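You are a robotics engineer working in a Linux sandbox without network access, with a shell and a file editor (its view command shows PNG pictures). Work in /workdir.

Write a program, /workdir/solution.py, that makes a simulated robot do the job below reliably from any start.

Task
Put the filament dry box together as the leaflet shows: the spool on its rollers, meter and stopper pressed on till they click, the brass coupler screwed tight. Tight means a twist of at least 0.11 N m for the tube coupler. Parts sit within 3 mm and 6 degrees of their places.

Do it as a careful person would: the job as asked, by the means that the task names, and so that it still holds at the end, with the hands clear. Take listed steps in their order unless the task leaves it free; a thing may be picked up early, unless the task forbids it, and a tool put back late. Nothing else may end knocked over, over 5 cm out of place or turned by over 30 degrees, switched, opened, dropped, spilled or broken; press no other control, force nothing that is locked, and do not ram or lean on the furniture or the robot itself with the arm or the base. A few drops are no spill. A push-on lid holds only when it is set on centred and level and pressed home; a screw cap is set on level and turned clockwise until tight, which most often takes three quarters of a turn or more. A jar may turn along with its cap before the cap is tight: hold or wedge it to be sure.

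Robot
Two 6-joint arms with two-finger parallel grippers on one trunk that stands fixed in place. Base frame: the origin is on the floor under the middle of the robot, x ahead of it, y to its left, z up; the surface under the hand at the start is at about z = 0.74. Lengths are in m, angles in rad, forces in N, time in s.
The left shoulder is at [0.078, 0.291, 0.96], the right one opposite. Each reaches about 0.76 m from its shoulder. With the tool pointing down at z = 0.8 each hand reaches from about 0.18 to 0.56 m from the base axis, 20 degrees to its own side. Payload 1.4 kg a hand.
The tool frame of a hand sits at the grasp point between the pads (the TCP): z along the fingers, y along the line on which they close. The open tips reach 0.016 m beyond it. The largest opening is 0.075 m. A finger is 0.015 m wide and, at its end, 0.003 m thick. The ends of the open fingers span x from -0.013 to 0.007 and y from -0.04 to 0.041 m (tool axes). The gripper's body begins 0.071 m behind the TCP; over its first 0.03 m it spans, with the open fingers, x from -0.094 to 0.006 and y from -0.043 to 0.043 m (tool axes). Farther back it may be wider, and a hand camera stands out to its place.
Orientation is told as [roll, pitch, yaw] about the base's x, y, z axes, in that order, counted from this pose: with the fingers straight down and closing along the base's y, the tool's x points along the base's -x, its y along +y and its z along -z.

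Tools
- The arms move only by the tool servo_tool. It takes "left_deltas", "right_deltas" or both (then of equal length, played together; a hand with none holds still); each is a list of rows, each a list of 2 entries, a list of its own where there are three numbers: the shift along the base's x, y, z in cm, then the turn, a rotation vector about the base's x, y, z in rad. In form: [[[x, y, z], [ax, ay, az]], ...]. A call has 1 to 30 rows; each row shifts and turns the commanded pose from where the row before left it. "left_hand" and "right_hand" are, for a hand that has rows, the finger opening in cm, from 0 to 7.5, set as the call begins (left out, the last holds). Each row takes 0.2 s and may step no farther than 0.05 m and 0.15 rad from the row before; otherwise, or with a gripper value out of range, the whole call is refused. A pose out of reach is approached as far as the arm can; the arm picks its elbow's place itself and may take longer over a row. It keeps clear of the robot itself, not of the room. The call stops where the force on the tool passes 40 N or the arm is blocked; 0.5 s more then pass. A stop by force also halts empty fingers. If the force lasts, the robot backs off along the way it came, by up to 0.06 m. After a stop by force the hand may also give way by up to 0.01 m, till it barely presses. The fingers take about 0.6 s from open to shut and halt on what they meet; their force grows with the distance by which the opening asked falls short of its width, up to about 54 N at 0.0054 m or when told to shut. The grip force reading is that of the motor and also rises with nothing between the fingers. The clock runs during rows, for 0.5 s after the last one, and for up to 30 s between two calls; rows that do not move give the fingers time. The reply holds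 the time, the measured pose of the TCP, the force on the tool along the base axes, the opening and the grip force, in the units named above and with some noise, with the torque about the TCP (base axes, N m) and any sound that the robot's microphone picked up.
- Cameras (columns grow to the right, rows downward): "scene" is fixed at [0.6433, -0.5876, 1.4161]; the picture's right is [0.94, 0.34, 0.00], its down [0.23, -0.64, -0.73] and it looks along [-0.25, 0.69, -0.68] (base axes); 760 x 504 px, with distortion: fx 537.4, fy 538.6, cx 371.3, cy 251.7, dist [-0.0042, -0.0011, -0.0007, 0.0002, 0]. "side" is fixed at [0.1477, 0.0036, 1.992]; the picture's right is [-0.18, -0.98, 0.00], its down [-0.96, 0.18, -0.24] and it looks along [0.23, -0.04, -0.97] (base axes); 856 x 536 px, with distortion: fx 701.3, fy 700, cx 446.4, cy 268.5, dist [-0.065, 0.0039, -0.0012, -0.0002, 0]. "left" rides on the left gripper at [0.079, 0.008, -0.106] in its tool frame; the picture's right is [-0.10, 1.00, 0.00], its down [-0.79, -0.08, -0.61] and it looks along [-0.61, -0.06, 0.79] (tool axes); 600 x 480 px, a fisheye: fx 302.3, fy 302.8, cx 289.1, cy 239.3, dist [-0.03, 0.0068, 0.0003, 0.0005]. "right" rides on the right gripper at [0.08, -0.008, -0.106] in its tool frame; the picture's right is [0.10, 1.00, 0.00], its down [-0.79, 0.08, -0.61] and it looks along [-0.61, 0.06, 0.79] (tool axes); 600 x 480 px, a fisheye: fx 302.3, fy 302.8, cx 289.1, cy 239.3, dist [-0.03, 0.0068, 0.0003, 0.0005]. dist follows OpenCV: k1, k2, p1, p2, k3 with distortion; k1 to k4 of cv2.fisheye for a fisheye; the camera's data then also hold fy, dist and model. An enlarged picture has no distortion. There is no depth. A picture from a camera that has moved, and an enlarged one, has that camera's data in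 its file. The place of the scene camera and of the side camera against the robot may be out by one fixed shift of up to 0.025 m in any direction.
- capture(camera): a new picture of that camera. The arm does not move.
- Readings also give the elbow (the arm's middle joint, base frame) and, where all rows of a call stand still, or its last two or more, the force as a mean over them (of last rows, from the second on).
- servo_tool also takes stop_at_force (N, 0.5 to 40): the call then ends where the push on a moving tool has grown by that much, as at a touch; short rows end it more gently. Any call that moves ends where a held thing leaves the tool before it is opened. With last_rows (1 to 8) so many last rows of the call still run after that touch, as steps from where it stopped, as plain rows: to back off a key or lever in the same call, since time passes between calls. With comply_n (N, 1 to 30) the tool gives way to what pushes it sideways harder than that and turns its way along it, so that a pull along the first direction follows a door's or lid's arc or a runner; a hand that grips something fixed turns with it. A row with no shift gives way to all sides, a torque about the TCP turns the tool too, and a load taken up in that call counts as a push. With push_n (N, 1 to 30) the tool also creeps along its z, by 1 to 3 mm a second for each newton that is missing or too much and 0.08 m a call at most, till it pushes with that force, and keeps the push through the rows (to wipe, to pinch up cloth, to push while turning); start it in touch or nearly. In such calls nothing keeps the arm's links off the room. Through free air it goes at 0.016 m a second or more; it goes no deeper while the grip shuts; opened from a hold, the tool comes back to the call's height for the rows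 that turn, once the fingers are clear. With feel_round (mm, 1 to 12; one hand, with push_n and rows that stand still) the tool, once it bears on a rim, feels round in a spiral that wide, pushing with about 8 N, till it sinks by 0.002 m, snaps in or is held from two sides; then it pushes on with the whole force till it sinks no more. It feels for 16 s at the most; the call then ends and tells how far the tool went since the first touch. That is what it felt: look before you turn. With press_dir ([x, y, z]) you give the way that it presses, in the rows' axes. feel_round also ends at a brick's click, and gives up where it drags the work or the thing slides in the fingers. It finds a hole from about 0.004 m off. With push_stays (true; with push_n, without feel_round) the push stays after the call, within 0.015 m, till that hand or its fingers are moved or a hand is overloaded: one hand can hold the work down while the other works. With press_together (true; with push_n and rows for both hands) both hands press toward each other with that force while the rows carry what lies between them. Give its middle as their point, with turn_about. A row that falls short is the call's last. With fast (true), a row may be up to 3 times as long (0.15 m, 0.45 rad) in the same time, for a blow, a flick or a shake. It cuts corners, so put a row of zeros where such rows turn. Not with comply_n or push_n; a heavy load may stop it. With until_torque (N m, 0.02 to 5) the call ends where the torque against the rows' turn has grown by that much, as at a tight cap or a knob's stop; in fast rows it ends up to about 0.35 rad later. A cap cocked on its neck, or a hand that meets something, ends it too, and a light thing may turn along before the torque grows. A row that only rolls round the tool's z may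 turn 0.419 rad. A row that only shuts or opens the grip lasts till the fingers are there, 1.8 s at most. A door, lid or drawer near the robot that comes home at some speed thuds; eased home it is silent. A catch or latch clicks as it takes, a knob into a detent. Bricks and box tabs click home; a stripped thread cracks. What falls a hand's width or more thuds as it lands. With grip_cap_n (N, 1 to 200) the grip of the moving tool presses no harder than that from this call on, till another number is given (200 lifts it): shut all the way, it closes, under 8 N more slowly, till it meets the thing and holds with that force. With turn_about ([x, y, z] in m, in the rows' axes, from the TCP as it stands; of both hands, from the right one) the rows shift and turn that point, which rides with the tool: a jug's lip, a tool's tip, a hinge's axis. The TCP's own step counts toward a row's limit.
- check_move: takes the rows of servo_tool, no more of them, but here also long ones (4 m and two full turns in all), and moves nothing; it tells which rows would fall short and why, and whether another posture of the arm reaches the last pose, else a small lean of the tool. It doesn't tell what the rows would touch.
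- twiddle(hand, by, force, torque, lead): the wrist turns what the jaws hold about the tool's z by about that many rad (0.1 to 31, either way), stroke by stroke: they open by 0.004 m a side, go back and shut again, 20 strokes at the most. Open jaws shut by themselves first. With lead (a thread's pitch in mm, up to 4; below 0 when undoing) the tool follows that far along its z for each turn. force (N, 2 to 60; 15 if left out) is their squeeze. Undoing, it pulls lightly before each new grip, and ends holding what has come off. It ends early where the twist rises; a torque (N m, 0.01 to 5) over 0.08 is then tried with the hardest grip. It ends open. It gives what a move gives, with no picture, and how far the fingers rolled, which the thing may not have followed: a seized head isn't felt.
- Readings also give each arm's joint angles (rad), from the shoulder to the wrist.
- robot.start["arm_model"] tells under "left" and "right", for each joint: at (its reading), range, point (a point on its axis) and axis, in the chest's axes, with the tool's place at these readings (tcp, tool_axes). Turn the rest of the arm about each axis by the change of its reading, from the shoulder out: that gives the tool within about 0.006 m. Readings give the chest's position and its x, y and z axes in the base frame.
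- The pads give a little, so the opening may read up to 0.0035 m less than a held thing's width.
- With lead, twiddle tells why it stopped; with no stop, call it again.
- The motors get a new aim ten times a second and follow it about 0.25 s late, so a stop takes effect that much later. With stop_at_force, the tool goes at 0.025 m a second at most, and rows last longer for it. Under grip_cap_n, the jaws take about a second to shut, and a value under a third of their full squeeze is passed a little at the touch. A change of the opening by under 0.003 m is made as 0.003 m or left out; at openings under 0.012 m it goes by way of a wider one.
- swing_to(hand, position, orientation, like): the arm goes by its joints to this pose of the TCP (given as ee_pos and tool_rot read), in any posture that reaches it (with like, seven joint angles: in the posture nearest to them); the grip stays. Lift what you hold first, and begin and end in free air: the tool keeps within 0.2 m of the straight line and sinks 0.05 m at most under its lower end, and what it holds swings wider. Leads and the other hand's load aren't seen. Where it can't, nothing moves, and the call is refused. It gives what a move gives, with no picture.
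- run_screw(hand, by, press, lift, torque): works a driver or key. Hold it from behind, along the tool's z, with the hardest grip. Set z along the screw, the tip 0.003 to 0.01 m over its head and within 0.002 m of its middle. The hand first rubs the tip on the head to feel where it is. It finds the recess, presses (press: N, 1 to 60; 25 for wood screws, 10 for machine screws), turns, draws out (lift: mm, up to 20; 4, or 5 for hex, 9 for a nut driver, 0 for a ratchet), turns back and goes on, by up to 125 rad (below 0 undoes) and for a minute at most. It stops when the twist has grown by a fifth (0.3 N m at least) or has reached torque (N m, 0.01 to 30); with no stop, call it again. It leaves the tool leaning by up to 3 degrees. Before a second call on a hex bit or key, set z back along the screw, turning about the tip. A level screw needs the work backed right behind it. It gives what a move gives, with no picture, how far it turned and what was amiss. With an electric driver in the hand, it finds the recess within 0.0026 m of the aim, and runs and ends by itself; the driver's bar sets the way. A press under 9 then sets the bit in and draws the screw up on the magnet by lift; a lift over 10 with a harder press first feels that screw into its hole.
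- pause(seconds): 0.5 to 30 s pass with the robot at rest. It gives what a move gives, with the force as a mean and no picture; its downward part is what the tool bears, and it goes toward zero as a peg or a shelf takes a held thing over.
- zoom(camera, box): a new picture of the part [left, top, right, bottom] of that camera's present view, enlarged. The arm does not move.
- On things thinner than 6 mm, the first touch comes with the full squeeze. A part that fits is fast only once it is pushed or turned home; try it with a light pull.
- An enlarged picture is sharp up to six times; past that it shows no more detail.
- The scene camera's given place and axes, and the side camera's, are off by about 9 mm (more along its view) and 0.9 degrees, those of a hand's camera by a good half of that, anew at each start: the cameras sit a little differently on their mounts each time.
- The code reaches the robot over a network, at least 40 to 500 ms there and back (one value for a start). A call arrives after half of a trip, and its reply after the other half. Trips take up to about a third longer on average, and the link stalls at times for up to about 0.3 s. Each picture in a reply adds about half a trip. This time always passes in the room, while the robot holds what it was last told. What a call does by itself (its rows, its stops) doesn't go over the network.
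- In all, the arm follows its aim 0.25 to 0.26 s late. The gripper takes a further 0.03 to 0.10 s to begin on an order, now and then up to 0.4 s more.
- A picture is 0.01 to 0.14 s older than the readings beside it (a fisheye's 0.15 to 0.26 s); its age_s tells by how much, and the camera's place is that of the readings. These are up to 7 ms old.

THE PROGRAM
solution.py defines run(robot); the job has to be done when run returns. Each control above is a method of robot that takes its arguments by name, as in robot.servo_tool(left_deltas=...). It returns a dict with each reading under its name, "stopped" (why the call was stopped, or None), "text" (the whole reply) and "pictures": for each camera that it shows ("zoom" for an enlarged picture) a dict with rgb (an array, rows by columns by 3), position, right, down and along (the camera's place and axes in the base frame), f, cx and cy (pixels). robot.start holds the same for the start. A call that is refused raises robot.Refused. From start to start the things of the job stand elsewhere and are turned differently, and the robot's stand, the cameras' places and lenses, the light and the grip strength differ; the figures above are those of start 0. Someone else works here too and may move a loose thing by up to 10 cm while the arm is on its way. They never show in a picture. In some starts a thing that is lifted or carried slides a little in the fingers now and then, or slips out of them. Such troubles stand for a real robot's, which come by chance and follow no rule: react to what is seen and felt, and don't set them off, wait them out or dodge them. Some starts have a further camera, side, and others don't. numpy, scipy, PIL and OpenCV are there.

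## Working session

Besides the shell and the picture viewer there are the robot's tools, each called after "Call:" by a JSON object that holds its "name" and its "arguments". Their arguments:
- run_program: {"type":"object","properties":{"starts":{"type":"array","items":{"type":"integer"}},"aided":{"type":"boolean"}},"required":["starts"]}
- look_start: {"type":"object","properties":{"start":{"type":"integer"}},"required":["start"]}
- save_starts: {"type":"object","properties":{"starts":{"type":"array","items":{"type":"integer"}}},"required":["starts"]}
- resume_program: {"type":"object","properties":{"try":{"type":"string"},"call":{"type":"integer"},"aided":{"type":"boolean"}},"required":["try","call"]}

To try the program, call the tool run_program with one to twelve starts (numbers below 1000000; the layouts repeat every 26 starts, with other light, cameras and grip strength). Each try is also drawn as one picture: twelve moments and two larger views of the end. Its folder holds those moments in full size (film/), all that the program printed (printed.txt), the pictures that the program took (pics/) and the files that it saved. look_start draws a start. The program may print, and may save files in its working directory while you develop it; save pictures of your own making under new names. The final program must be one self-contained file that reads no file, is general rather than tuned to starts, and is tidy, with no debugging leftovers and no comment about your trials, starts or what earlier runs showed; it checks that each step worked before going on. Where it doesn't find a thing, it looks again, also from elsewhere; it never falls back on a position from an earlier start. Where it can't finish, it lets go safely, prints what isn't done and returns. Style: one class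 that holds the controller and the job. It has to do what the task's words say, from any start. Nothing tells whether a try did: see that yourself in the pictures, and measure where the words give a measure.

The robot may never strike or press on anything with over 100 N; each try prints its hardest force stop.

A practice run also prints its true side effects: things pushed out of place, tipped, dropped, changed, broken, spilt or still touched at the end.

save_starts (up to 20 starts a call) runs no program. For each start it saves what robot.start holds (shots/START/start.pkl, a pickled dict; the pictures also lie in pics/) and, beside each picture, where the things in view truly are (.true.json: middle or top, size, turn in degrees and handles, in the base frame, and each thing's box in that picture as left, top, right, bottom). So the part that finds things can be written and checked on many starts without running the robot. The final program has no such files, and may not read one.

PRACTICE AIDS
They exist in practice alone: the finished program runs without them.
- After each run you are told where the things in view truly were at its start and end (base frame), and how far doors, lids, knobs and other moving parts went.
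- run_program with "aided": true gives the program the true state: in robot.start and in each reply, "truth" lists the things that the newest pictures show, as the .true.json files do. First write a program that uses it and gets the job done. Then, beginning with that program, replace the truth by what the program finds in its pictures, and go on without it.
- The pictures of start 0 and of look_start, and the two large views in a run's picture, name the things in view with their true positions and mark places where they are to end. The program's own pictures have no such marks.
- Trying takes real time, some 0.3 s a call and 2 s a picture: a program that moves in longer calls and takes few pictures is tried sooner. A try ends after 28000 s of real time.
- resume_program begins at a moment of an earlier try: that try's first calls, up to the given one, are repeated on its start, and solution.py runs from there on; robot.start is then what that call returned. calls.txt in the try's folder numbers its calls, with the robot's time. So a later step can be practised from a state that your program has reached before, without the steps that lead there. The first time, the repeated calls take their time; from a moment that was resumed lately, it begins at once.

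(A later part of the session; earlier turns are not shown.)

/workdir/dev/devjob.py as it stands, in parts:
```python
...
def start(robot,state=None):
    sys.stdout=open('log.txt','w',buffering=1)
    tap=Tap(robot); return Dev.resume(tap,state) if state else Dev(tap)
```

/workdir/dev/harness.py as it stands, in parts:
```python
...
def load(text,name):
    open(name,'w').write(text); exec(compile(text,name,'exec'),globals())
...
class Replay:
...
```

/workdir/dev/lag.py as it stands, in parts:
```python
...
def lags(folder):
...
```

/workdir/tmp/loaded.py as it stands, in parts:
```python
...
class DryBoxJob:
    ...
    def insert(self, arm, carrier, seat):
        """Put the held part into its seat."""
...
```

```bash
cd /workdir && cat > tmp/t_j4b.py <<'EOF'
import glob,pickle,numpy as np
np.set_printoptions(linewidth=200,suppress=True)
rows=[]
for f in glob.glob('tmp/j4_*.pkl'): rows+=pickle.load(open(f,'rb'))
print(len(rows))
big=[r for r in rows if r[4][3]>1.3]
print(len(big))
for f,n,a,c,q in sorted(big,key=lambda r:-(r[3][3]-r[4][3]))[:30]:
    print(f[5:],n,a[0],np.round(q*100),np.round((c-q)*1000))
print('--- high q4 w/ large roll')
for f,n,a,c,q in sorted([r for r in big if abs(r[4][5])>1.0 and r[4][3]>1.40],key=lambda r:r[4][5]*np.sign(r[4][4]))[::6][:50]:
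    print(f[5:],n,a[0],np.round(q*100),np.round((c-q)*1000))
EOF
python3 tmp/t_j4b.py
```

```text
12113
1410
037_start37 691 l [-32.  95.  51. 134. -53. 145.] [  5.   5.  11. 189. -16.   8.]
037_start37 847 l [-34.  93.  55. 136. -50. 143.] [ 10.  26. -30. 170. -17.  14.]
037_start37 788 l [-32.  94.  53. 136. -52. 150.] [  5.   7.  15. 161. -12.   6.]
037_start37 662 l [-33.  93.  58. 137. -54. 152.] [  7.  20.  -1. 127. -14.   8.]
037_start37 725 l [-25.  92.  62. 138. -70. 154.] [  9.  30. -26. 126. -18.  12.]
037_start37 755 l [-32.  91.  60. 139. -51. 145.] [  7.   7. -10.  97. -20.  10.]
037_start37 729 l [-23.  93.  57. 136. -70. 155.] [  7.  46. -57.  96. -21.  17.]
037_start37 759 l [-30.  91.  57. 137. -51. 146.] [  6.  43. -54.  89.  -1.  15.]
037_start37 819 l [-25.  90.  66. 139. -69. 159.] [  8.  17.   1.  86. -18.  14.]
037_start37 636 l [ -21.   91.   68.  140.  -39. -155.] [ 6. 22. -9. 84.  1. 13.]
034_start39 632 l [-45.  84.  78. 144. -69. 164.] [  9.  41. -53.  67.  -2.  10.]
034_start39 690 l [-53.  82.  76. 144. -52. 157.] [  6.  43. -56.  62.  -0.  10.]
037_start73 541 r [ 29.  53. 123. 142. -15. 204.] [ 20.  26. -67.  57.  -2.  24.]
037_start54 711 l [ -63.   71.   99.  132.   48. -120.] [-13.  57. -81.  56.  22. -25.]
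034_start39 753 l [-53.  82.  76. 144. -52. 158.] [ 11.  39. -50.  54.   2.  14.]
032_start26 547 r [ 51.  89.  75. 148. -53. 181.] [  3.  27. -24.  53.   1.   5.]
037_start66 670 l [-35.  87.  75. 138. -69. 140.] [ 11.  49. -82.  52. -25.  15.]
032_start26 631 r [ 50.  89.  75. 148. -53. 183.] [  6.  23. -11.  50.  -0.   5.]
032_start26 657 r [ 50.  88.  77. 148. -53. 181.] [  9.  36. -34.  49.   1.   8.]
034_start39 723 l [-53.  81.  80. 144. -52. 159.] [  8.  49. -69.  48.  -3.  13.]
037_start54 446 l [-44.  79.  94. 131. -34. 121.] [  3.  73. -36.  45.  -1.  14.]
037_start66 523 l [-34.  88.  72. 142. -71. 144.] [ 11.  46. -67.  45. -24.  22.]
037_start66 616 l [-35.  88.  72. 141. -70. 140.] [ 10.  39. -62.  44. -26.  21.]
037_start66 583 l [-35.  86.  77. 139. -70. 145.] [ 11.  47. -72.  43. -27.  17.]
037_start66 552 l [-34.  88.  71. 144. -69. 144.] [  9.  47. -67.  40. -25.  20.]
034_start39 660 l [-53.  82.  77. 144. -51. 154.] [  8.  36. -44.  40.   0.  12.]
032_start26 492 r [ 44.  87.  77. 148. -38. 175.] [  3.  38. -46.  40.   1.   6.]
032_start26 488 r [ 42.  80.  91. 132. -38. 152.] [  6.  66. -22.  39.  -2.  17.]
034_start47 629 l [-56.  69.  93. 138.   7.  19.] [  9.  49. -63.  39. -16. -16.]
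034_start30 724 l [-33.  76.  84. 150. -48. 161.] [  6.  28. -27.  39.   0.   5.]
--- high q4 w/ large roll
034_start45 519 l [-69.  43. 135. 145. -16. 205.] [  7.  21. -28.  22.   1.  16.]
037_start73 544 r [ 29.  53. 123. 142. -15. 204.] [-2. -1.  1. -1.  2. -0.]
037_start73 478 r [ 29.  56. 115. 149. -15. 203.] [ 13.  22. -23.  16.  -1.  11.]
034_start60 610 r [ 48.  45. 134. 141. -20. 202.] [ 10.  17. -36.  30.  -2.  11.]
037_start43 626 r [  7.  52. 122. 141. -13. 200.] [ 16.  19. -13.  15.   2.  30.]
037_start43 505 r [  8.  53. 121. 143. -14. 198.] [ 13.  39. -53.  36.  -2.  20.]
032_start32 656 r [ 57.  75. 102. 148. -33. 192.] [ 1. -2.  5. -1. -1.  1.]
032_start32 598 r [ 57.  75. 101. 148. -35. 188.] [ 1.  4. -3.  6. -0. -1.]
032_start26 631 r [ 50.  89.  75. 148. -53. 183.] [  6.  23. -11.  50.  -0.   5.]
032_start26 630 r [ 49.  87.  82. 146. -53. 180.] [-2. -2. 10. -6.  1. -6.]
032_start32 683 r [ 64.  78. 100. 149. -52. 179.] [ 3.  3. -2.  5. -1. -0.]
032_start26 545 r [ 49.  87.  81. 146. -53. 179.] [-2. -2. 10. -3.  1. -3.]
032_start26 516 r [ 49.  86.  84. 143. -54. 178.] [-15.  58.  -9.  28.  38.  26.]
032_start32 653 r [ 57.  73. 107. 141. -35. 176.] [ 4. 49. -5. 20. 24. 21.]
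032_start26 489 r [ 43.  87.  80. 145. -38. 173.] [  5.  62. -14.  30.  26.  19.]
037_start59 678 l [-25.  70.  96. 153. -50. 169.] [ 1.  1. -2.  1. -0.  2.]
034_start39 632 l [-45.  84.  78. 144. -69. 164.] [  9.  41. -53.  67.  -2.  10.]
032_start28 555 l [-33.  90.  81. 149. -67. 162.] [-10.  36.  19.  -7.  38.  23.]
034_start30 724 l [-33.  76.  84. 150. -48. 161.] [  6.  28. -27.  39.   0.   5.]
032_start28 644 l [-38.  92.  75. 152. -52. 160.] [  7.  41.  -2.  11. -10.  26.]
032_start28 618 l [-39.  91.  75. 151. -50. 160.] [  4.  35.  17.  -3. -12.  20.]
034_start44 527 l [-35.  85.  79. 144. -69. 159.] [  3.  35. -32.  13. -22.   7.]
037_start54 678 l [-25.  84.  82. 152. -70. 157.] [  4.  25. -26.   6. -22.   4.]
032_start62 703 r [ 51. 105.  48. 150. -66. 157.] [ 8. 10. 11. 17. -3. 15.]
032_start62 702 r [ 49. 101.  60. 142. -66. 155.] [-0. -1.  8. -2. -2.  1.]
037_start54 515 l [-25.  79.  89. 147. -70. 153.] [  5.  39. -52.  23. -24.  10.]
034_start44 675 l [-44.  85.  71. 146. -47. 149.] [  5.  33. -29.  15. -18.   6.]
034_start44 561 l [-44.  86.  69. 147. -48. 146.] [  4.  37. -34.  15. -20.   4.]
032_start28 470 l [-45.  92.  71. 152. -32. 145.] [-1. -3.  9. -5.  2. -1.]
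037_start54 481 l [-32.  78.  84. 148. -53. 144.] [  5.  36. -50.  24. -17.  11.]
037_start54 644 l [-33.  82.  80. 149. -51. 140.] [  3.  36. -45.  20. -18.   8.]
034_start61 663 l [-13. 101.  51. 146. -75. 133.] [ 15.  30. -25.  31. -23.  27.]
032_start28 468 l [-45.  86.  81. 141. -31. 124.] [ 10.  40.  19.  -4. -14.  21.]
034_start61 9 r [ 46.   7. 145. 143. -12. 113.] [ -7. -17.  13. -14. -15.  13.]
032_start38 72 r [-66.  88. 104. 146.  -6. 100.] [ 10.  29. -21.  16. -11. -15.]
032_start29 13 r [ 119.   -1.  174.  144.  -34. -106.] [ 12.  17. -22.  11. -19.  15.]
032_start32 23 l [ -80.    6.  142.  142.  -15. -107.] [ -7. -20. -22.  11. -11. -10.]
032_start32 570 r [  69.   88.   85.  150.  -19. -117.] [ 1.  3. -2. -1.  4. -0.]
034_start55 29 l [-97.  49. 117. 146.  41. 125.] [ -7.  25. -31.  15.  16.  15.]
034_start47 609 r [  87.   71.   85.  147.  -38. -133.] [  9.  12.   6.  -6. -21. -20.]
034_start44 437 l [ -30.   90.   77.  146.  -42. -148.] [  2.  42. -49.  30.   1.   7.]
034_start47 417 l [-128.   72.   91.  142.   41.  160.] [ -5.  29. -27.  21.  21.  11.]
037_start54 28 l [-43. -23. 187. 147.  12. 197.] [ 12.  -9.  14.   7. -14.  19.]
```

```bash
cd /workdir && cat > tmp/t_j4c.py <<'EOF'
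import sys,glob; sys.path.insert(0,'/workdir/dev')
from lag import *
np.set_printoptions(linewidth=200,suppress=True)
f='runs/037_start37'
L=list(lags(f))
print([ (n,np.round(q[2:]*100).astype(int).tolist()) for n,arm,c,q,d,r,rows in L if arm.name=='left' and q[3]>1.39])
for n,arm,c,q,d,r,rows in L:
    if n in (661,662,691): print(n, r['text'][:900]); print(np.round(c,3), r['left_joint angles'])
print(np.round(L[-1][1].errors*1000) , [a.name for a in [L[-1][1]]])
rp=Replay(f); print(rp.start['arm_model']['left']['range'], rp.start['arm_model']['left']['at'])
EOF
python3 tmp/t_j4c.py; ls runs/037_start37/film
```

```text
[(29, [111, 145, 32, 46]), (33, [113, 141, -13, -31]), (34, [113, 141, -13, -32]), (325, [96, 141, -78, 109]), (326, [116, 140, -85, 183]), (636, [68, 140, -39, -155]), (755, [60, 139, -51, 145]), (819, [66, 139, -69, 159])]
661 t: 1104.8
left_ee_pos: [0.5163, 0.0729, 0.9257]
left_tool_rot: [0.127, -0.539, -1.918]
left_ft_force: [-3.1, 0.9, -0.9]
left_mean force: [-2.13, 0.07, -0.42]
left_wrist_torque: [0.0, -0.03, 0.03]
left_opening: 0.0302
left_finger_force: 0.0
left_joint angles: [0.37, 0.881, 0.0, 0.791, 1.307, 1.04, -1.468]
left_elbow: [0.2689, 0.2189, 1.1279]
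right_ee_pos: [0.248, -0.5001, 0.9805]
right_tool_rot: [0.03, 0.017, -0.785]
right_ft_force: [0.1, -1.1, 0.0]
right_mean force: [1.14, -1.18, -0.24]
right_wrist_torque: [0.0, -0.03, 0.02]
right_opening: 0.01
right_finger_force: 0.0
right_joint angles: [-0.827, 0.192, 0.0, 1.614, 1.353, 1.541, -0.042]
right_elbow: [0.1079, -0.3519, 1.2191]
left joints allow a turn about the tool's z of: [0.524, -0.524]
chest position: [0.0002, -0.0001, 0.9599]
chest axes: [[1.0, 0.0, 0.0], [0.0, 1.0, 0.0], [0.0, 0.0, 1.0]]
stops so far: 3
[-0.4  0.9  0.8  1.3 -0.5  1.5] [0.37, 0.881, 0.0, 0.791, 1.307, 1.04, -1.468]
662 t: 1107.0
left_ee_pos: [0.5469, 0.0816, 0.9603]
left_tool_rot: [0.267, -0.534, -1.993]
left_ft_force: [-6.7, 1.2, -4.1]
left_mean force: [-7.58, 0.9, -2.99]
left_wrist_torque: [-0.08, -0.4, -0.02]
left_opening: 0.0302
left_finger_force: 0.1
left_joint angles: [0.332, 0.932, 0.0, 0.579, 1.374, 1.033, -1.515]
left_elbow: [0.279, 0.224, 1.117]
right_ee_pos: [0.248, -0.4999, 0.9807]
right_tool_rot: [0.03, 0.017, -0.785]
right_ft_force: [0.8, -0.4, 0.5]
right_mean force: [1.1, -1.17, -0.03]
right_wrist_torque: [-0.02, -0.02, -0.01]
right_opening: 0.01
right_finger_force: 0.0
right_joint angles: [-0.827, 0.192, 0.0, 1.614, 1.353, 1.541, -0.042]
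right_elbow: [0.1079, -0.3519, 1.2191]
left joints allow a turn about the tool's z of: [0.524, 0.0]
chest position: [0.0002, -0.0001, 0.9599]
chest axes: [[1.0, 0.0, 0.0], [0.0, 1.0, 0.0], [0.0, 0.0, 1.0]]
stops so far: 3
[-0.3  1.   0.6  1.5 -0.6  1.5] [0.332, 0.932, 0.0, 0.579, 1.374, 1.033, -1.515]
691 t: 1156.1
left_ee_pos: [0.5651, 0.0846, 0.9723]
left_tool_rot: [0.325, -0.543, -1.951]
left_ft_force: [-7.4, 0.7, -3.2]
left_mean force: [-7.47, 1.02, -3.67]
left_wrist_torque: [-0.16, -0.56, 0.03]
left_opening: 0.03
left_finger_force: 0.0
left_joint angles: [0.318, 0.953, 0.0, 0.508, 1.34, 1.037, -1.45]
left_elbow: [0.283, 0.2272, 1.1131]
right_ee_pos: [0.2472, -0.4995, 0.9812]
right_tool_rot: [0.03, 0.016, -0.787]
right_ft_force: [1.0, -1.4, 0.3]
right_mean force: [0.04, -0.46, 0.01]
right_wrist_torque: [-0.02, -0.03, 0.01]
right_opening: 0.01
right_finger_force: 0.0
right_joint angles: [-0.827, 0.188, 0.0, 1.618, 1.353, 1.541, -0.042]
right_elbow: [0.1069, -0.351, 1.219]
left joints allow a turn about the tool's z of: [0.524, 0.0]
chest position: [0.0002, -0.0001, 0.9599]
chest axes: [[1.0, 0.0, 0.0], [0.0, 1.0, 0.0], [0.0, 0.0, 1.0]]
stops so far: 3
[-0.3  1.   0.5  1.5 -0.6  1.5] [0.318, 0.953, 0.0, 0.508, 1.34, 1.037, -1.45]
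[ 15.   8.  -4.  69.   8. -35.  -5.  17.  57.   4.   3.   0.  -1.  -1.  -3.   2.  -1.   0.  -1.  -2.  -1.  -1.] ['left']
[[-2.58309, 3.01942], [-1.53589, 2.05949], [0.0, 0.0], [0.03491, 3.05433], [-1.53589, 1.53589], [0.03491, 3.10669], [-2.05949, 2.05949]] [0.53006, 0.24662, 0.0, 1.57568, 1.31493, 1.55614, 0.5154]
00_0s.png
01_45s.png
02_88s.png
03_169s.png
04_243s.png
05_336s.png
06_537s.png
07_750s.png
08_975s.png
09_1139s.png
10_1332s.png
11_1523s.png
```

View /workdir/runs/037_start37/film/09_1139s.png

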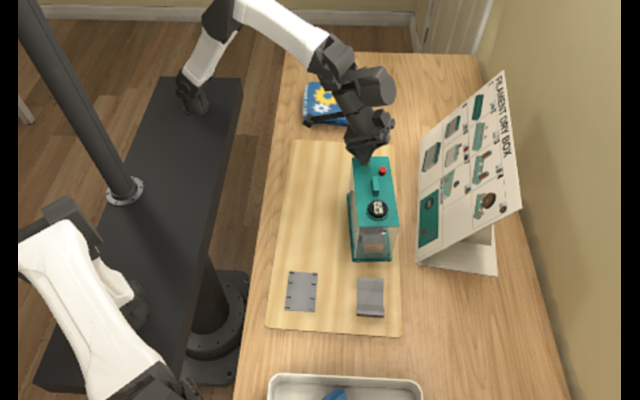

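```bash
cd /workdir && cat dev/build.sh && cat src/a_geometry.py src/b_fit.py
```

```text
#!/bin/sh
# build the self-contained program
cat /workdir/src/[a-j]*.py > /workdir/tmp/final.py && python3 -c "
import ast;s=open('/workdir/tmp/final.py').read();ast.parse(s);print(len(s.split('\n')),'lines, widest',max(map(len,s.split('\n'))))"
"""Assemble the filament dry box as its leaflet shows, with two arms and their hand cameras."""
import contextlib
import functools
import itertools
from types import SimpleNamespace as Record

import cv2
import numpy as np
from scipy.spatial import ConvexHull
from scipy.spatial.transform import Rotation

MM = 1e-3
DEG = np.pi / 180
X, Y, Z = np.eye(3)
TABLE, BOARD = 0.74, 0.746      # heights of the table and of the board that the kit lies on


# ---------------------------------------------------------------- poses

def turn(vector):
    """Rotation matrix of a rotation vector."""
    return cv2.Rodrigues(np.asarray(vector, float))[0]


def turn_of(matrix):
    """Rotation vector of a rotation matrix or pose, or of a stack of them."""
    return Rotation.from_matrix(matrix[..., :3, :3]).as_rotvec()


def pose(rotation=np.eye(3), position=(0, 0, 0)):
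    result = np.eye(4)
    result[:3, :3], result[:3, 3] = rotation, position
    return result


def shift(vector):
    return pose(position=vector)


def spin(vector):
    return pose(turn(vector))


def inverse(frame):
    return pose(frame[:3, :3].T, -frame[:3, :3].T @ frame[:3, 3])


def carry(frame, points):
    return np.asarray(points) @ frame[:3, :3].T + frame[:3, 3]


def carry_each(frames, points):
    """Points carried by each frame of a stack."""
    return points @ np.swapaxes(frames[..., :3, :3], -1, -2) + frames[..., None, :3, 3]


def spins(axis, angles):
    """A stack of frames turned about one axis."""
    cross = np.zeros((4, 4))
    cross[:3, :3] = np.cross(np.eye(3), axis)
    angles = np.asarray(angles, float)[..., None, None]
    return np.eye(4) + np.sin(angles) * cross + (1 - np.cos(angles)) * (cross @ cross)


def unit(vector):
    return vector / np.maximum(np.linalg.norm(vector, axis=-1, keepdims=True), 1e-12)


def length(vector):
    return np.linalg.norm(vector, axis=-1)


def nudged(frame, step):
    """The frame shifted by step[:3] and turned about its own origin by step[3:], in outer axes."""
    return pose(turn(step[3:]) @ frame[:3, :3], frame[:3, 3] + step[:3])


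def between(start, end):
    """The step that takes one frame to another, as nudged() reads it."""
    return np.r_[end[:3, 3] - start[:3, 3], turn_of(end[:3, :3] @ start[:3, :3].T)]


def swing(start, end):
    """The shortest rotation that takes one direction to another."""
    axis = np.cross(start, end)
    return turn(unit(axis) * np.arctan2(length(axis), start @ end))


def ring(count):
    """Points on the unit circle, each far from those just before it."""
    angles = np.arange(count) * 2.4
    return np.c_[np.cos(angles), np.sin(angles)]


def heading(frame, axis=0):
    return np.arctan2(frame[1, axis], frame[0, axis])


def standing(position, yaw=0.0):
    return pose(turn(Z * yaw), position)


def footprint(frame):
    """The upright frame on the floor under a frame."""
    return standing(frame[:3, 3] * [1, 1, 0], heading(frame))


# ---------------------------------------------------------------- cameras

def lens_pose(picture):
    left, _, right = np.linalg.svd(np.c_[picture["right"], picture["down"], picture["along"]])
    return pose(left @ right, picture["position"])


def project(lens, points):
    """Pixels of points given in the camera's axes."""
    x, y, z = np.moveaxis(np.asarray(points, float), -1, 0)
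    k = lens.get("dist")
    if lens.get("model") == "fisheye":
        radius = np.maximum(np.hypot(x, y), 1e-12)
        angle = np.arctan2(radius, z)
        scale = angle * np.polyval([*k[::-1], 1], angle ** 2) / radius
    else:
        z = np.maximum(z, 1e-4)
        scale = 1 / z
        if k is not None:
            scale = scale * np.polyval([k[4], k[1], k[0], 1], np.minimum((x * x + y * y) / z ** 2, 2))
    return np.stack([lens["f"] * x * scale + lens["cx"], lens.get("fy", lens["f"]) * y * scale + lens["cy"]], -1)


def sight_lines(lens, pixels):
    """Unit directions, in the camera's axes, of pixels."""
    pixels = np.asarray(pixels, float)
    flat = (pixels - [lens["cx"], lens["cy"]]) / [lens["f"], lens.get("fy", lens["f"])]
    seen = length(flat)[..., None]
    true, k = seen, lens.get("dist")
    if lens.get("model") == "fisheye":
        for _ in range(5):
            true = seen / np.polyval([*k[::-1], 1], true ** 2)
        return np.concatenate([unit(flat) * np.sin(true), np.cos(true)], -1)
    if k is not None:
        for _ in range(5):
            true = seen / np.polyval([k[4], k[1], k[0], 1], true ** 2)
    return unit(np.concatenate([unit(flat) * true, np.ones_like(true)], -1))


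# ---------------------------------------------------------------- colours

# Each paint as ranges of log(red / green), log(blue / green) and log(brightness / the wood's).
PAINTS = {
    "teal": ((-9, -0.30), (-0.35, 0.17), (-9, 9)),
    "green": ((-9, -0.08), (-0.4, 0.1), (-9, 9)),      # teal, also through the hood's clear wall
    "red": ((0.6, 9), (-0.6, 0.4), (-9, 9)),
    "blue": ((-9, -0.04), (0.08, 9), (-9, 9)),
    "purple": ((0.12, 9), (0.05, 9), (-9, 9)),
    "brass": ((-9, 0.75), (-9, -0.48), (-9, 9)),
    "white": ((-0.05, 0.17), (-0.24, 0.1), (-1.7, 9)),
    "grey": ((-0.06, 0.2), (-0.3, 0.08), (-3, 0.25)),
    "granule": ((0.18, 0.6), (-0.8, -0.24), (-1.9, 0.1)),
    "black": ((-0.2, 0.42), (-0.6, 0.2), (-9, -0.8)),
    "display": ((-0.12, 0.09), (-0.33, -0.08), (-1.3, 9)),
    "card": ((0.18, 0.45), (-0.55, -0.2), (-1.7, 0.1)),
    "finger": ((-0.2, 0.2), (-0.33, 0.2), (-9, -0.35)),
    "paper": ((-0.05, 0.16), (-0.22, 0.1), (-0.6, 9)),
    "pale": ((0.08, 0.225), (-0.46, -0.22), (-0.5, 9)),
    "any": ((-9, 9), (-9, 9), (-9, 9)),
    "lit brass": ((-0.1, 0.75), (-9, -0.52), (-9, 9)),
    "lit white": ((-0.05, 0.15), (-0.13, 0.1), (0.03, 9)),
    "lit grey": ((-0.06, 0.15), (-0.125, 0.08), (-0.7, 0.2)),
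    "lit granule": ((0.18, 0.6), (-0.8, -0.24), (-1.3, 0.1)),
    "lit card": ((0.18, 0.45), (-0.55, -0.2), (-1.2, 0.1)),
    "lit display": ((-0.12, 0.08), (-0.3, -0.08), (-0.6, 9)),
}
PAINT_NAMES = list(PAINTS)
PAINT_RANGES = np.array(list(PAINTS.values()), np.float32)
WOOD_CHROMA = np.array([0.17, -0.31])


def wood_tone(rgb):
    """Log colour of the table's wood in a picture: the white balance and brightness reference."""
    tones = np.log(rgb[::4, ::4].reshape(-1, 3) + 4.0)
    red, blue = tones[:, 0] - tones[:, 1], tones[:, 2] - tones[:, 1]
    wood = tones[(red > 0.03) & (red < 0.36) & (blue < -0.14) & (blue > -0.55)]
    if len(wood) < 300:
        return None
    wood = wood[wood[:, 1] >= np.median(wood[:, 1])]
    green = np.median(wood[:, 1])
    red, blue = np.median(wood[:, [0, 2]] - wood[:, [1]], 0) - WOOD_CHROMA
    return np.array([green + red, green, green + blue], np.float32)


def likeness(tones, paint):
    """How well balanced log colours match a paint (an index into PAINTS), from 0 to 1."""
    features = np.stack([tones[..., 0] - tones[..., 1], tones[..., 2] - tones[..., 1], tones[..., 1]], -1)
    ranges = PAINT_RANGES[paint]
    inside = np.minimum(features - ranges[..., 0], ranges[..., 1] - features) / np.float32([0.06, 0.06, 0.3])
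    return np.clip(0.5 + inside, 0, 1).min(-1)


def blurred(view, sigma):
    sigma = 0.7 * 1.5 ** max(0, round(np.log(sigma / 0.7) / np.log(1.5)))
    if sigma not in view.blurs:
        view.blurs[sigma] = cv2.GaussianBlur(view.rgb.astype(np.float32), (0, 0), sigma)
    return view.blurs[sigma]


def brightness(view, frame, patches):
    """How bright a view shows each of some patches, given as points in a frame."""
    pixels = project(view.lens, carry(inverse(view.pose) @ frame, patches))
    return cv2.remap(view.rgb, pixels.astype(np.float32), None, cv2.INTER_LINEAR).mean((1, 2)) + 1


# ---------------------------------------------------------------- shapes

def block(x, y, z):
    return np.array(list(itertools.product(x, y, z)), float)


def lathe(profile, centre=(0, 0), sides=36):
    """Corner points of a body of revolution about z, from (radius, height) pairs."""
    angles = np.arange(sides) * 2 * np.pi / sides
    return np.array([[centre[0] + r * np.cos(a), centre[1] + r * np.sin(a), z] for r, z in profile for a in angles])


def slab(half_x, half_y, corner, heights):
    """Corner points of a plate with rounded corners."""
    angles = np.linspace(0, np.pi / 2, 6)
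    return np.array([[sx * (half_x - corner * (1 - np.cos(a))), sy * (half_y - corner * (1 - np.sin(a))), z]
                     for sx in (-1, 1) for sy in (-1, 1) for a in angles for z in heights])


def shape(*solids):
    """A union of convex solids, each given as (paint, corner points in mm), with its edges."""
    corners, ends, sides, planes, paints = [], [], [], [], []
    for paint, points in solids:
        hull = ConvexHull(points * MM)
        _, first, face = np.unique(np.round(hull.equations, 6) + 0.0, axis=0, return_index=True, return_inverse=True)
        face = face.ravel()
        for i, k in itertools.product(range(len(face)), range(3)):
            j = hull.neighbors[i, k]
            if face[i] < face[j]:
                ends.append(np.delete(hull.simplices[i], k) + sum(map(len, corners)))
                sides.append(hull.equations[[i, j], :3])
        corners.append(points * MM)
        planes.append(hull.equations[first])
        paints.append(PAINT_NAMES.index(paint))
    corners, sides = np.concatenate(corners), np.array(sides)
    low, high = corners.min(0), corners.max(0)
    return Record(corners=corners, ends=np.array(ends), sides=sides, planes=planes, paints=paints, low=low, high=high,
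                  sharp=(sides[:, 0] * sides[:, 1]).sum(1) < np.cos(24 * DEG), centre=(low + high) / 2)


def cast(model, origin, directions):
    """Distance, paint and normal of what rays meet first on a shape (inf and -1 for a miss)."""
    count = len(directions)
    nearest, paints, normals = np.full(count, np.inf), np.full(count, -1), np.zeros((count, 3))
    for planes, paint in zip(model.planes, model.paints):
        slope = directions @ planes[:, :3].T
        slope[np.abs(slope) < 1e-9] = 1e-9
        reach = -(planes[:, :3] @ origin + planes[:, 3]) / slope
        entries = np.where(slope < 0, reach, -np.inf)
        face = entries.argmax(1)
        entry = entries[np.arange(count), face]
        hit = (entry > 0) & (entry < np.minimum(np.where(slope > 0, reach, np.inf).min(1), nearest))
        nearest[hit], paints[hit], normals[hit] = entry[hit], paint, planes[face[hit], :3]
    return nearest, paints, normals


def first_hits(eye, rays, others):
    """Distance along each ray to the nearest of the (shape, pose) pairs."""
    depths = np.full(len(rays), np.inf)
    for model, frame in others:
        middle, radius = carry(frame, model.centre) - eye, length(model.high - model.low) / 2
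        near = np.flatnonzero(rays @ middle > np.sqrt(max(middle @ middle - radius ** 2, 0)) - (length(middle) < radius))
        if len(near):
            depths[near] = np.minimum(depths[near], cast(model, carry(inverse(frame), eye), rays[near] @ frame[:3, :3])[0])
    return depths


def hidden(eye, points, others):
    """Which points lie behind, or just in front of, one of the (shape, pose) pairs."""
    return first_hits(eye, unit(points - eye), others) < length(points - eye) + MM


def in_picture(view, points, border=3):
    local = carry(inverse(view.pose), points)
    pixels = project(view.lens, local)
    height, width = view.rgb.shape[:2]
    inside = (local[:, 2] > 0.02) & (pixels > border).all(1) & (pixels < [width - border, height - border]).all(1)
    if view.lens.get("model") == "fisheye":
        inside &= unit(local)[:, 2] > np.cos(60 * DEG)
    return inside


def visible_edges(model, frame, view, grain, count, others=()):
    """Points along the edges of a shape that a view should show, with the paints on their two sides."""
    eye = carry(inverse(frame), view.pose[:3, 3])
    start, end = model.corners[model.ends[:, 0]], model.corners[model.ends[:, 1]]
    facing = ((eye - start)[:, None] * model.sides).sum(2) > 0
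    chosen = np.flatnonzero((facing[:, 0] != facing[:, 1]) | (facing[:, 0] & model.sharp))
    spans = length(np.cross(end - start, unit(start - eye)))[chosen]
    marks = (np.arange(count) + 0.5) / count * spans.sum()
    slot = np.searchsorted(np.cumsum(spans), marks)
    edge, share = chosen[slot], (1 - (np.cumsum(spans)[slot] - marks) / spans[slot])[:, None]
    points = start[edge] * (1 - share) + end[edge] * share
    along = unit(end - start)[edge]
    across = unit(np.cross(along, points - eye))
    rays = unit(np.concatenate([points - grain * across, points + grain * across, points]) - eye)
    depth, paint, normal = (a.reshape(3, count, *a.shape[1:]) for a in cast(model, eye, rays))
    keep = (depth[2] > length(points - eye) - 0.4 * MM) & in_picture(view, carry(frame, points))
    keep &= (paint[0] != paint[1]) | ((paint[0] >= 0) & ((normal[0] * normal[1]).sum(1) < np.cos(30 * DEG)))
    for side in (-1, 1):
        rest = np.flatnonzero(keep)
        beside = carry(frame, points[rest] + side * (grain + MM) * across[rest])
        keep[rest] = ~hidden(view.pose[:3, 3], beside, [*view.blockers, *others])
    rise = (normal[1] - normal[0]) @ frame[2, :3]
    return Record(points=points[keep], along=along[keep], across=across[keep], paint=paint[:2, keep], rise=rise[keep],
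                  edge=edge[keep], share=share[keep])


def match_edges(edges, frame, view, reach):
    """For each edge point, the offset across the edge (pixels) of the best matching edge in the picture."""
    to_lens = inverse(view.pose) @ frame
    pixels = project(view.lens, carry(to_lens, edges.points))
    along = unit(project(view.lens, carry(to_lens, edges.points + 1e-4 * edges.along)) - pixels)
    sideways = (project(view.lens, carry(to_lens, edges.points + 1e-4 * edges.across)) - pixels) / 1e-4
    normal = unit(sideways - along * (sideways * along).sum(1, keepdims=True))
    scale = np.median((sideways * normal).sum(1))
    step = max(0.8, reach * scale / 10)
    taps = np.arange(-13, 14) * step
    grid = (pixels[:, None, None] + taps[None, :, None, None] * normal[:, None, None]
            + np.array([-1.5, 0, 1.5])[None, None, :, None] * step * along[:, None, None])
    grid = grid.reshape(len(pixels), -1, 2).astype(np.float32)
    strip = cv2.remap(blurred(view, 0.8 * step), grid, None, cv2.INTER_LINEAR, borderMode=cv2.BORDER_REPLICATE)
    strip = strip.reshape(len(pixels), len(taps), 3, 3).mean(2)
    tones = np.log(strip + 4) - view.tone
    slope = strip[:, 2:] - strip[:, :-2]
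    steep = length(slope)
    contrast = steep[:, 2:-2] / (length(strip[:, 3:-3]) + 30)
    score = contrast ** 2 / (contrast ** 2 + 0.05 ** 2)
    score *= (steep[:, 2:-2] >= steep[:, 1:-3]) & (steep[:, 2:-2] > steep[:, 3:-1])
    flanks = (tones[:, 1:-5], tones[:, 5:-1])
    for side in (0, 1):
        own, other = edges.paint[side][:, None], edges.paint[1 - side][:, None]
        score *= np.where(own >= 0, 0.1 + 0.9 * likeness(flanks[side], own), 1 - 0.7 * likeness(flanks[side], other))
    matt_crease = ((edges.paint[0] == edges.paint[1]) & (edges.paint[0] != PAINT_NAMES.index("brass")))[:, None]
    score *= np.where(matt_crease & (edges.rise[:, None] * np.sign(slope[:, 2:-2, 1]) < -0.25), 0.15, 1)
    best = (score * np.exp(-0.5 * (taps[3:-3] / max(reach * scale * 0.7, 2)) ** 2)).argmax(1)
    rows = np.arange(len(best))
    before, peak, after = (steep[rows, best + k] for k in (1, 2, 3))
    offset = taps[best + 3] + step * np.clip(0.5 * (before - after) / np.minimum(before - 2 * peak + after, -1e-6), -1, 1)
    return Record(pixels=pixels + offset[:, None] * normal, normal=normal, score=score[rows, best], scale=scale)


def edge_gaps(edges, matches, frame, view):
    """Distances (m, at the shape) between projected edge points and their matches."""
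    pixels = project(view.lens, carry(inverse(view.pose) @ frame, edges.points))
    return ((matches.pixels - pixels) * matches.normal).sum(1) / matches.scale


def distinct_length(matches, hits, grain=1.5 * MM):
    """The length of the edges in a picture that were hit, each stretch of them counted once."""
    order = np.argsort(-hits)
    _, first = np.unique(np.round(matches.pixels[order] / matches.scale / grain), axis=0, return_index=True)
    return hits[order[first]].sum() * grain


def fit(model, start, views, spread, reaches=(8, 4, 2, 1, 1), count=500, prior=None, others=()):
    """Pose of a shape that lays its edges on those in the views.

    spread is the uncertainty of the prior pose (start, unless given) as six standard deviations or as a covariance;
    reaches are the search widths in mm. The result's support is the share of the expected edges that was found.
    """
    prior = start if prior is None else prior
    spread = np.asarray(spread, float)
    stiffness = np.diag(spread ** -2) if spread.ndim == 1 else np.linalg.inv(spread)
    frame, found, normal = start, [], stiffness
    for reach in np.array(reaches) * MM:
        found, independent = [], 60 * min(1.0, MM / reach)
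        for view in views:
            pixel = length(carry(frame, model.centre) - view.pose[:3, 3]) / view.lens["f"]
            edges = visible_edges(model, frame, view, max(1.3 * pixel, 0.12 * reach, 0.3 * MM), count, others)
            if len(edges.points) >= 8:
                found.append((edges, match_edges(edges, frame, view, reach), view, max(0.2 * reach, 0.5 * pixel)))
        for _ in range(4):
            normal, pull = stiffness.copy(), stiffness @ between(frame, prior)
            for edges, matches, view, sigma in found:
                gaps = edge_gaps(edges, matches, frame, view)
                slopes = np.stack([gaps - edge_gaps(edges, matches, nudged(frame, 1e-5 * e), view) for e in np.eye(6)], 1) / 1e-5
                weight = matches.score / (1 + (gaps / (1.5 * sigma)) ** 2) / sigma ** 2 * independent / count
                normal += slopes.T @ (slopes * weight[:, None])
                pull += slopes.T @ (gaps * weight)
            frame = nudged(frame, np.linalg.solve(normal, pull))
    hits = [m.score * (np.abs(edge_gaps(e, m, frame, v)) < max(2 * sigma, 0.5 * MM)) for e, m, v, sigma in found]
    explained = sum(distinct_length(matches, each) for (_, matches, _, _), each in zip(found, hits))
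    hits = np.concatenate(hits) if hits else np.zeros(0)
    return Record(pose=frame, support=hits.sum() / (len(hits) + 0.04 * count), seen=len(hits) / count, explained=explained)
```

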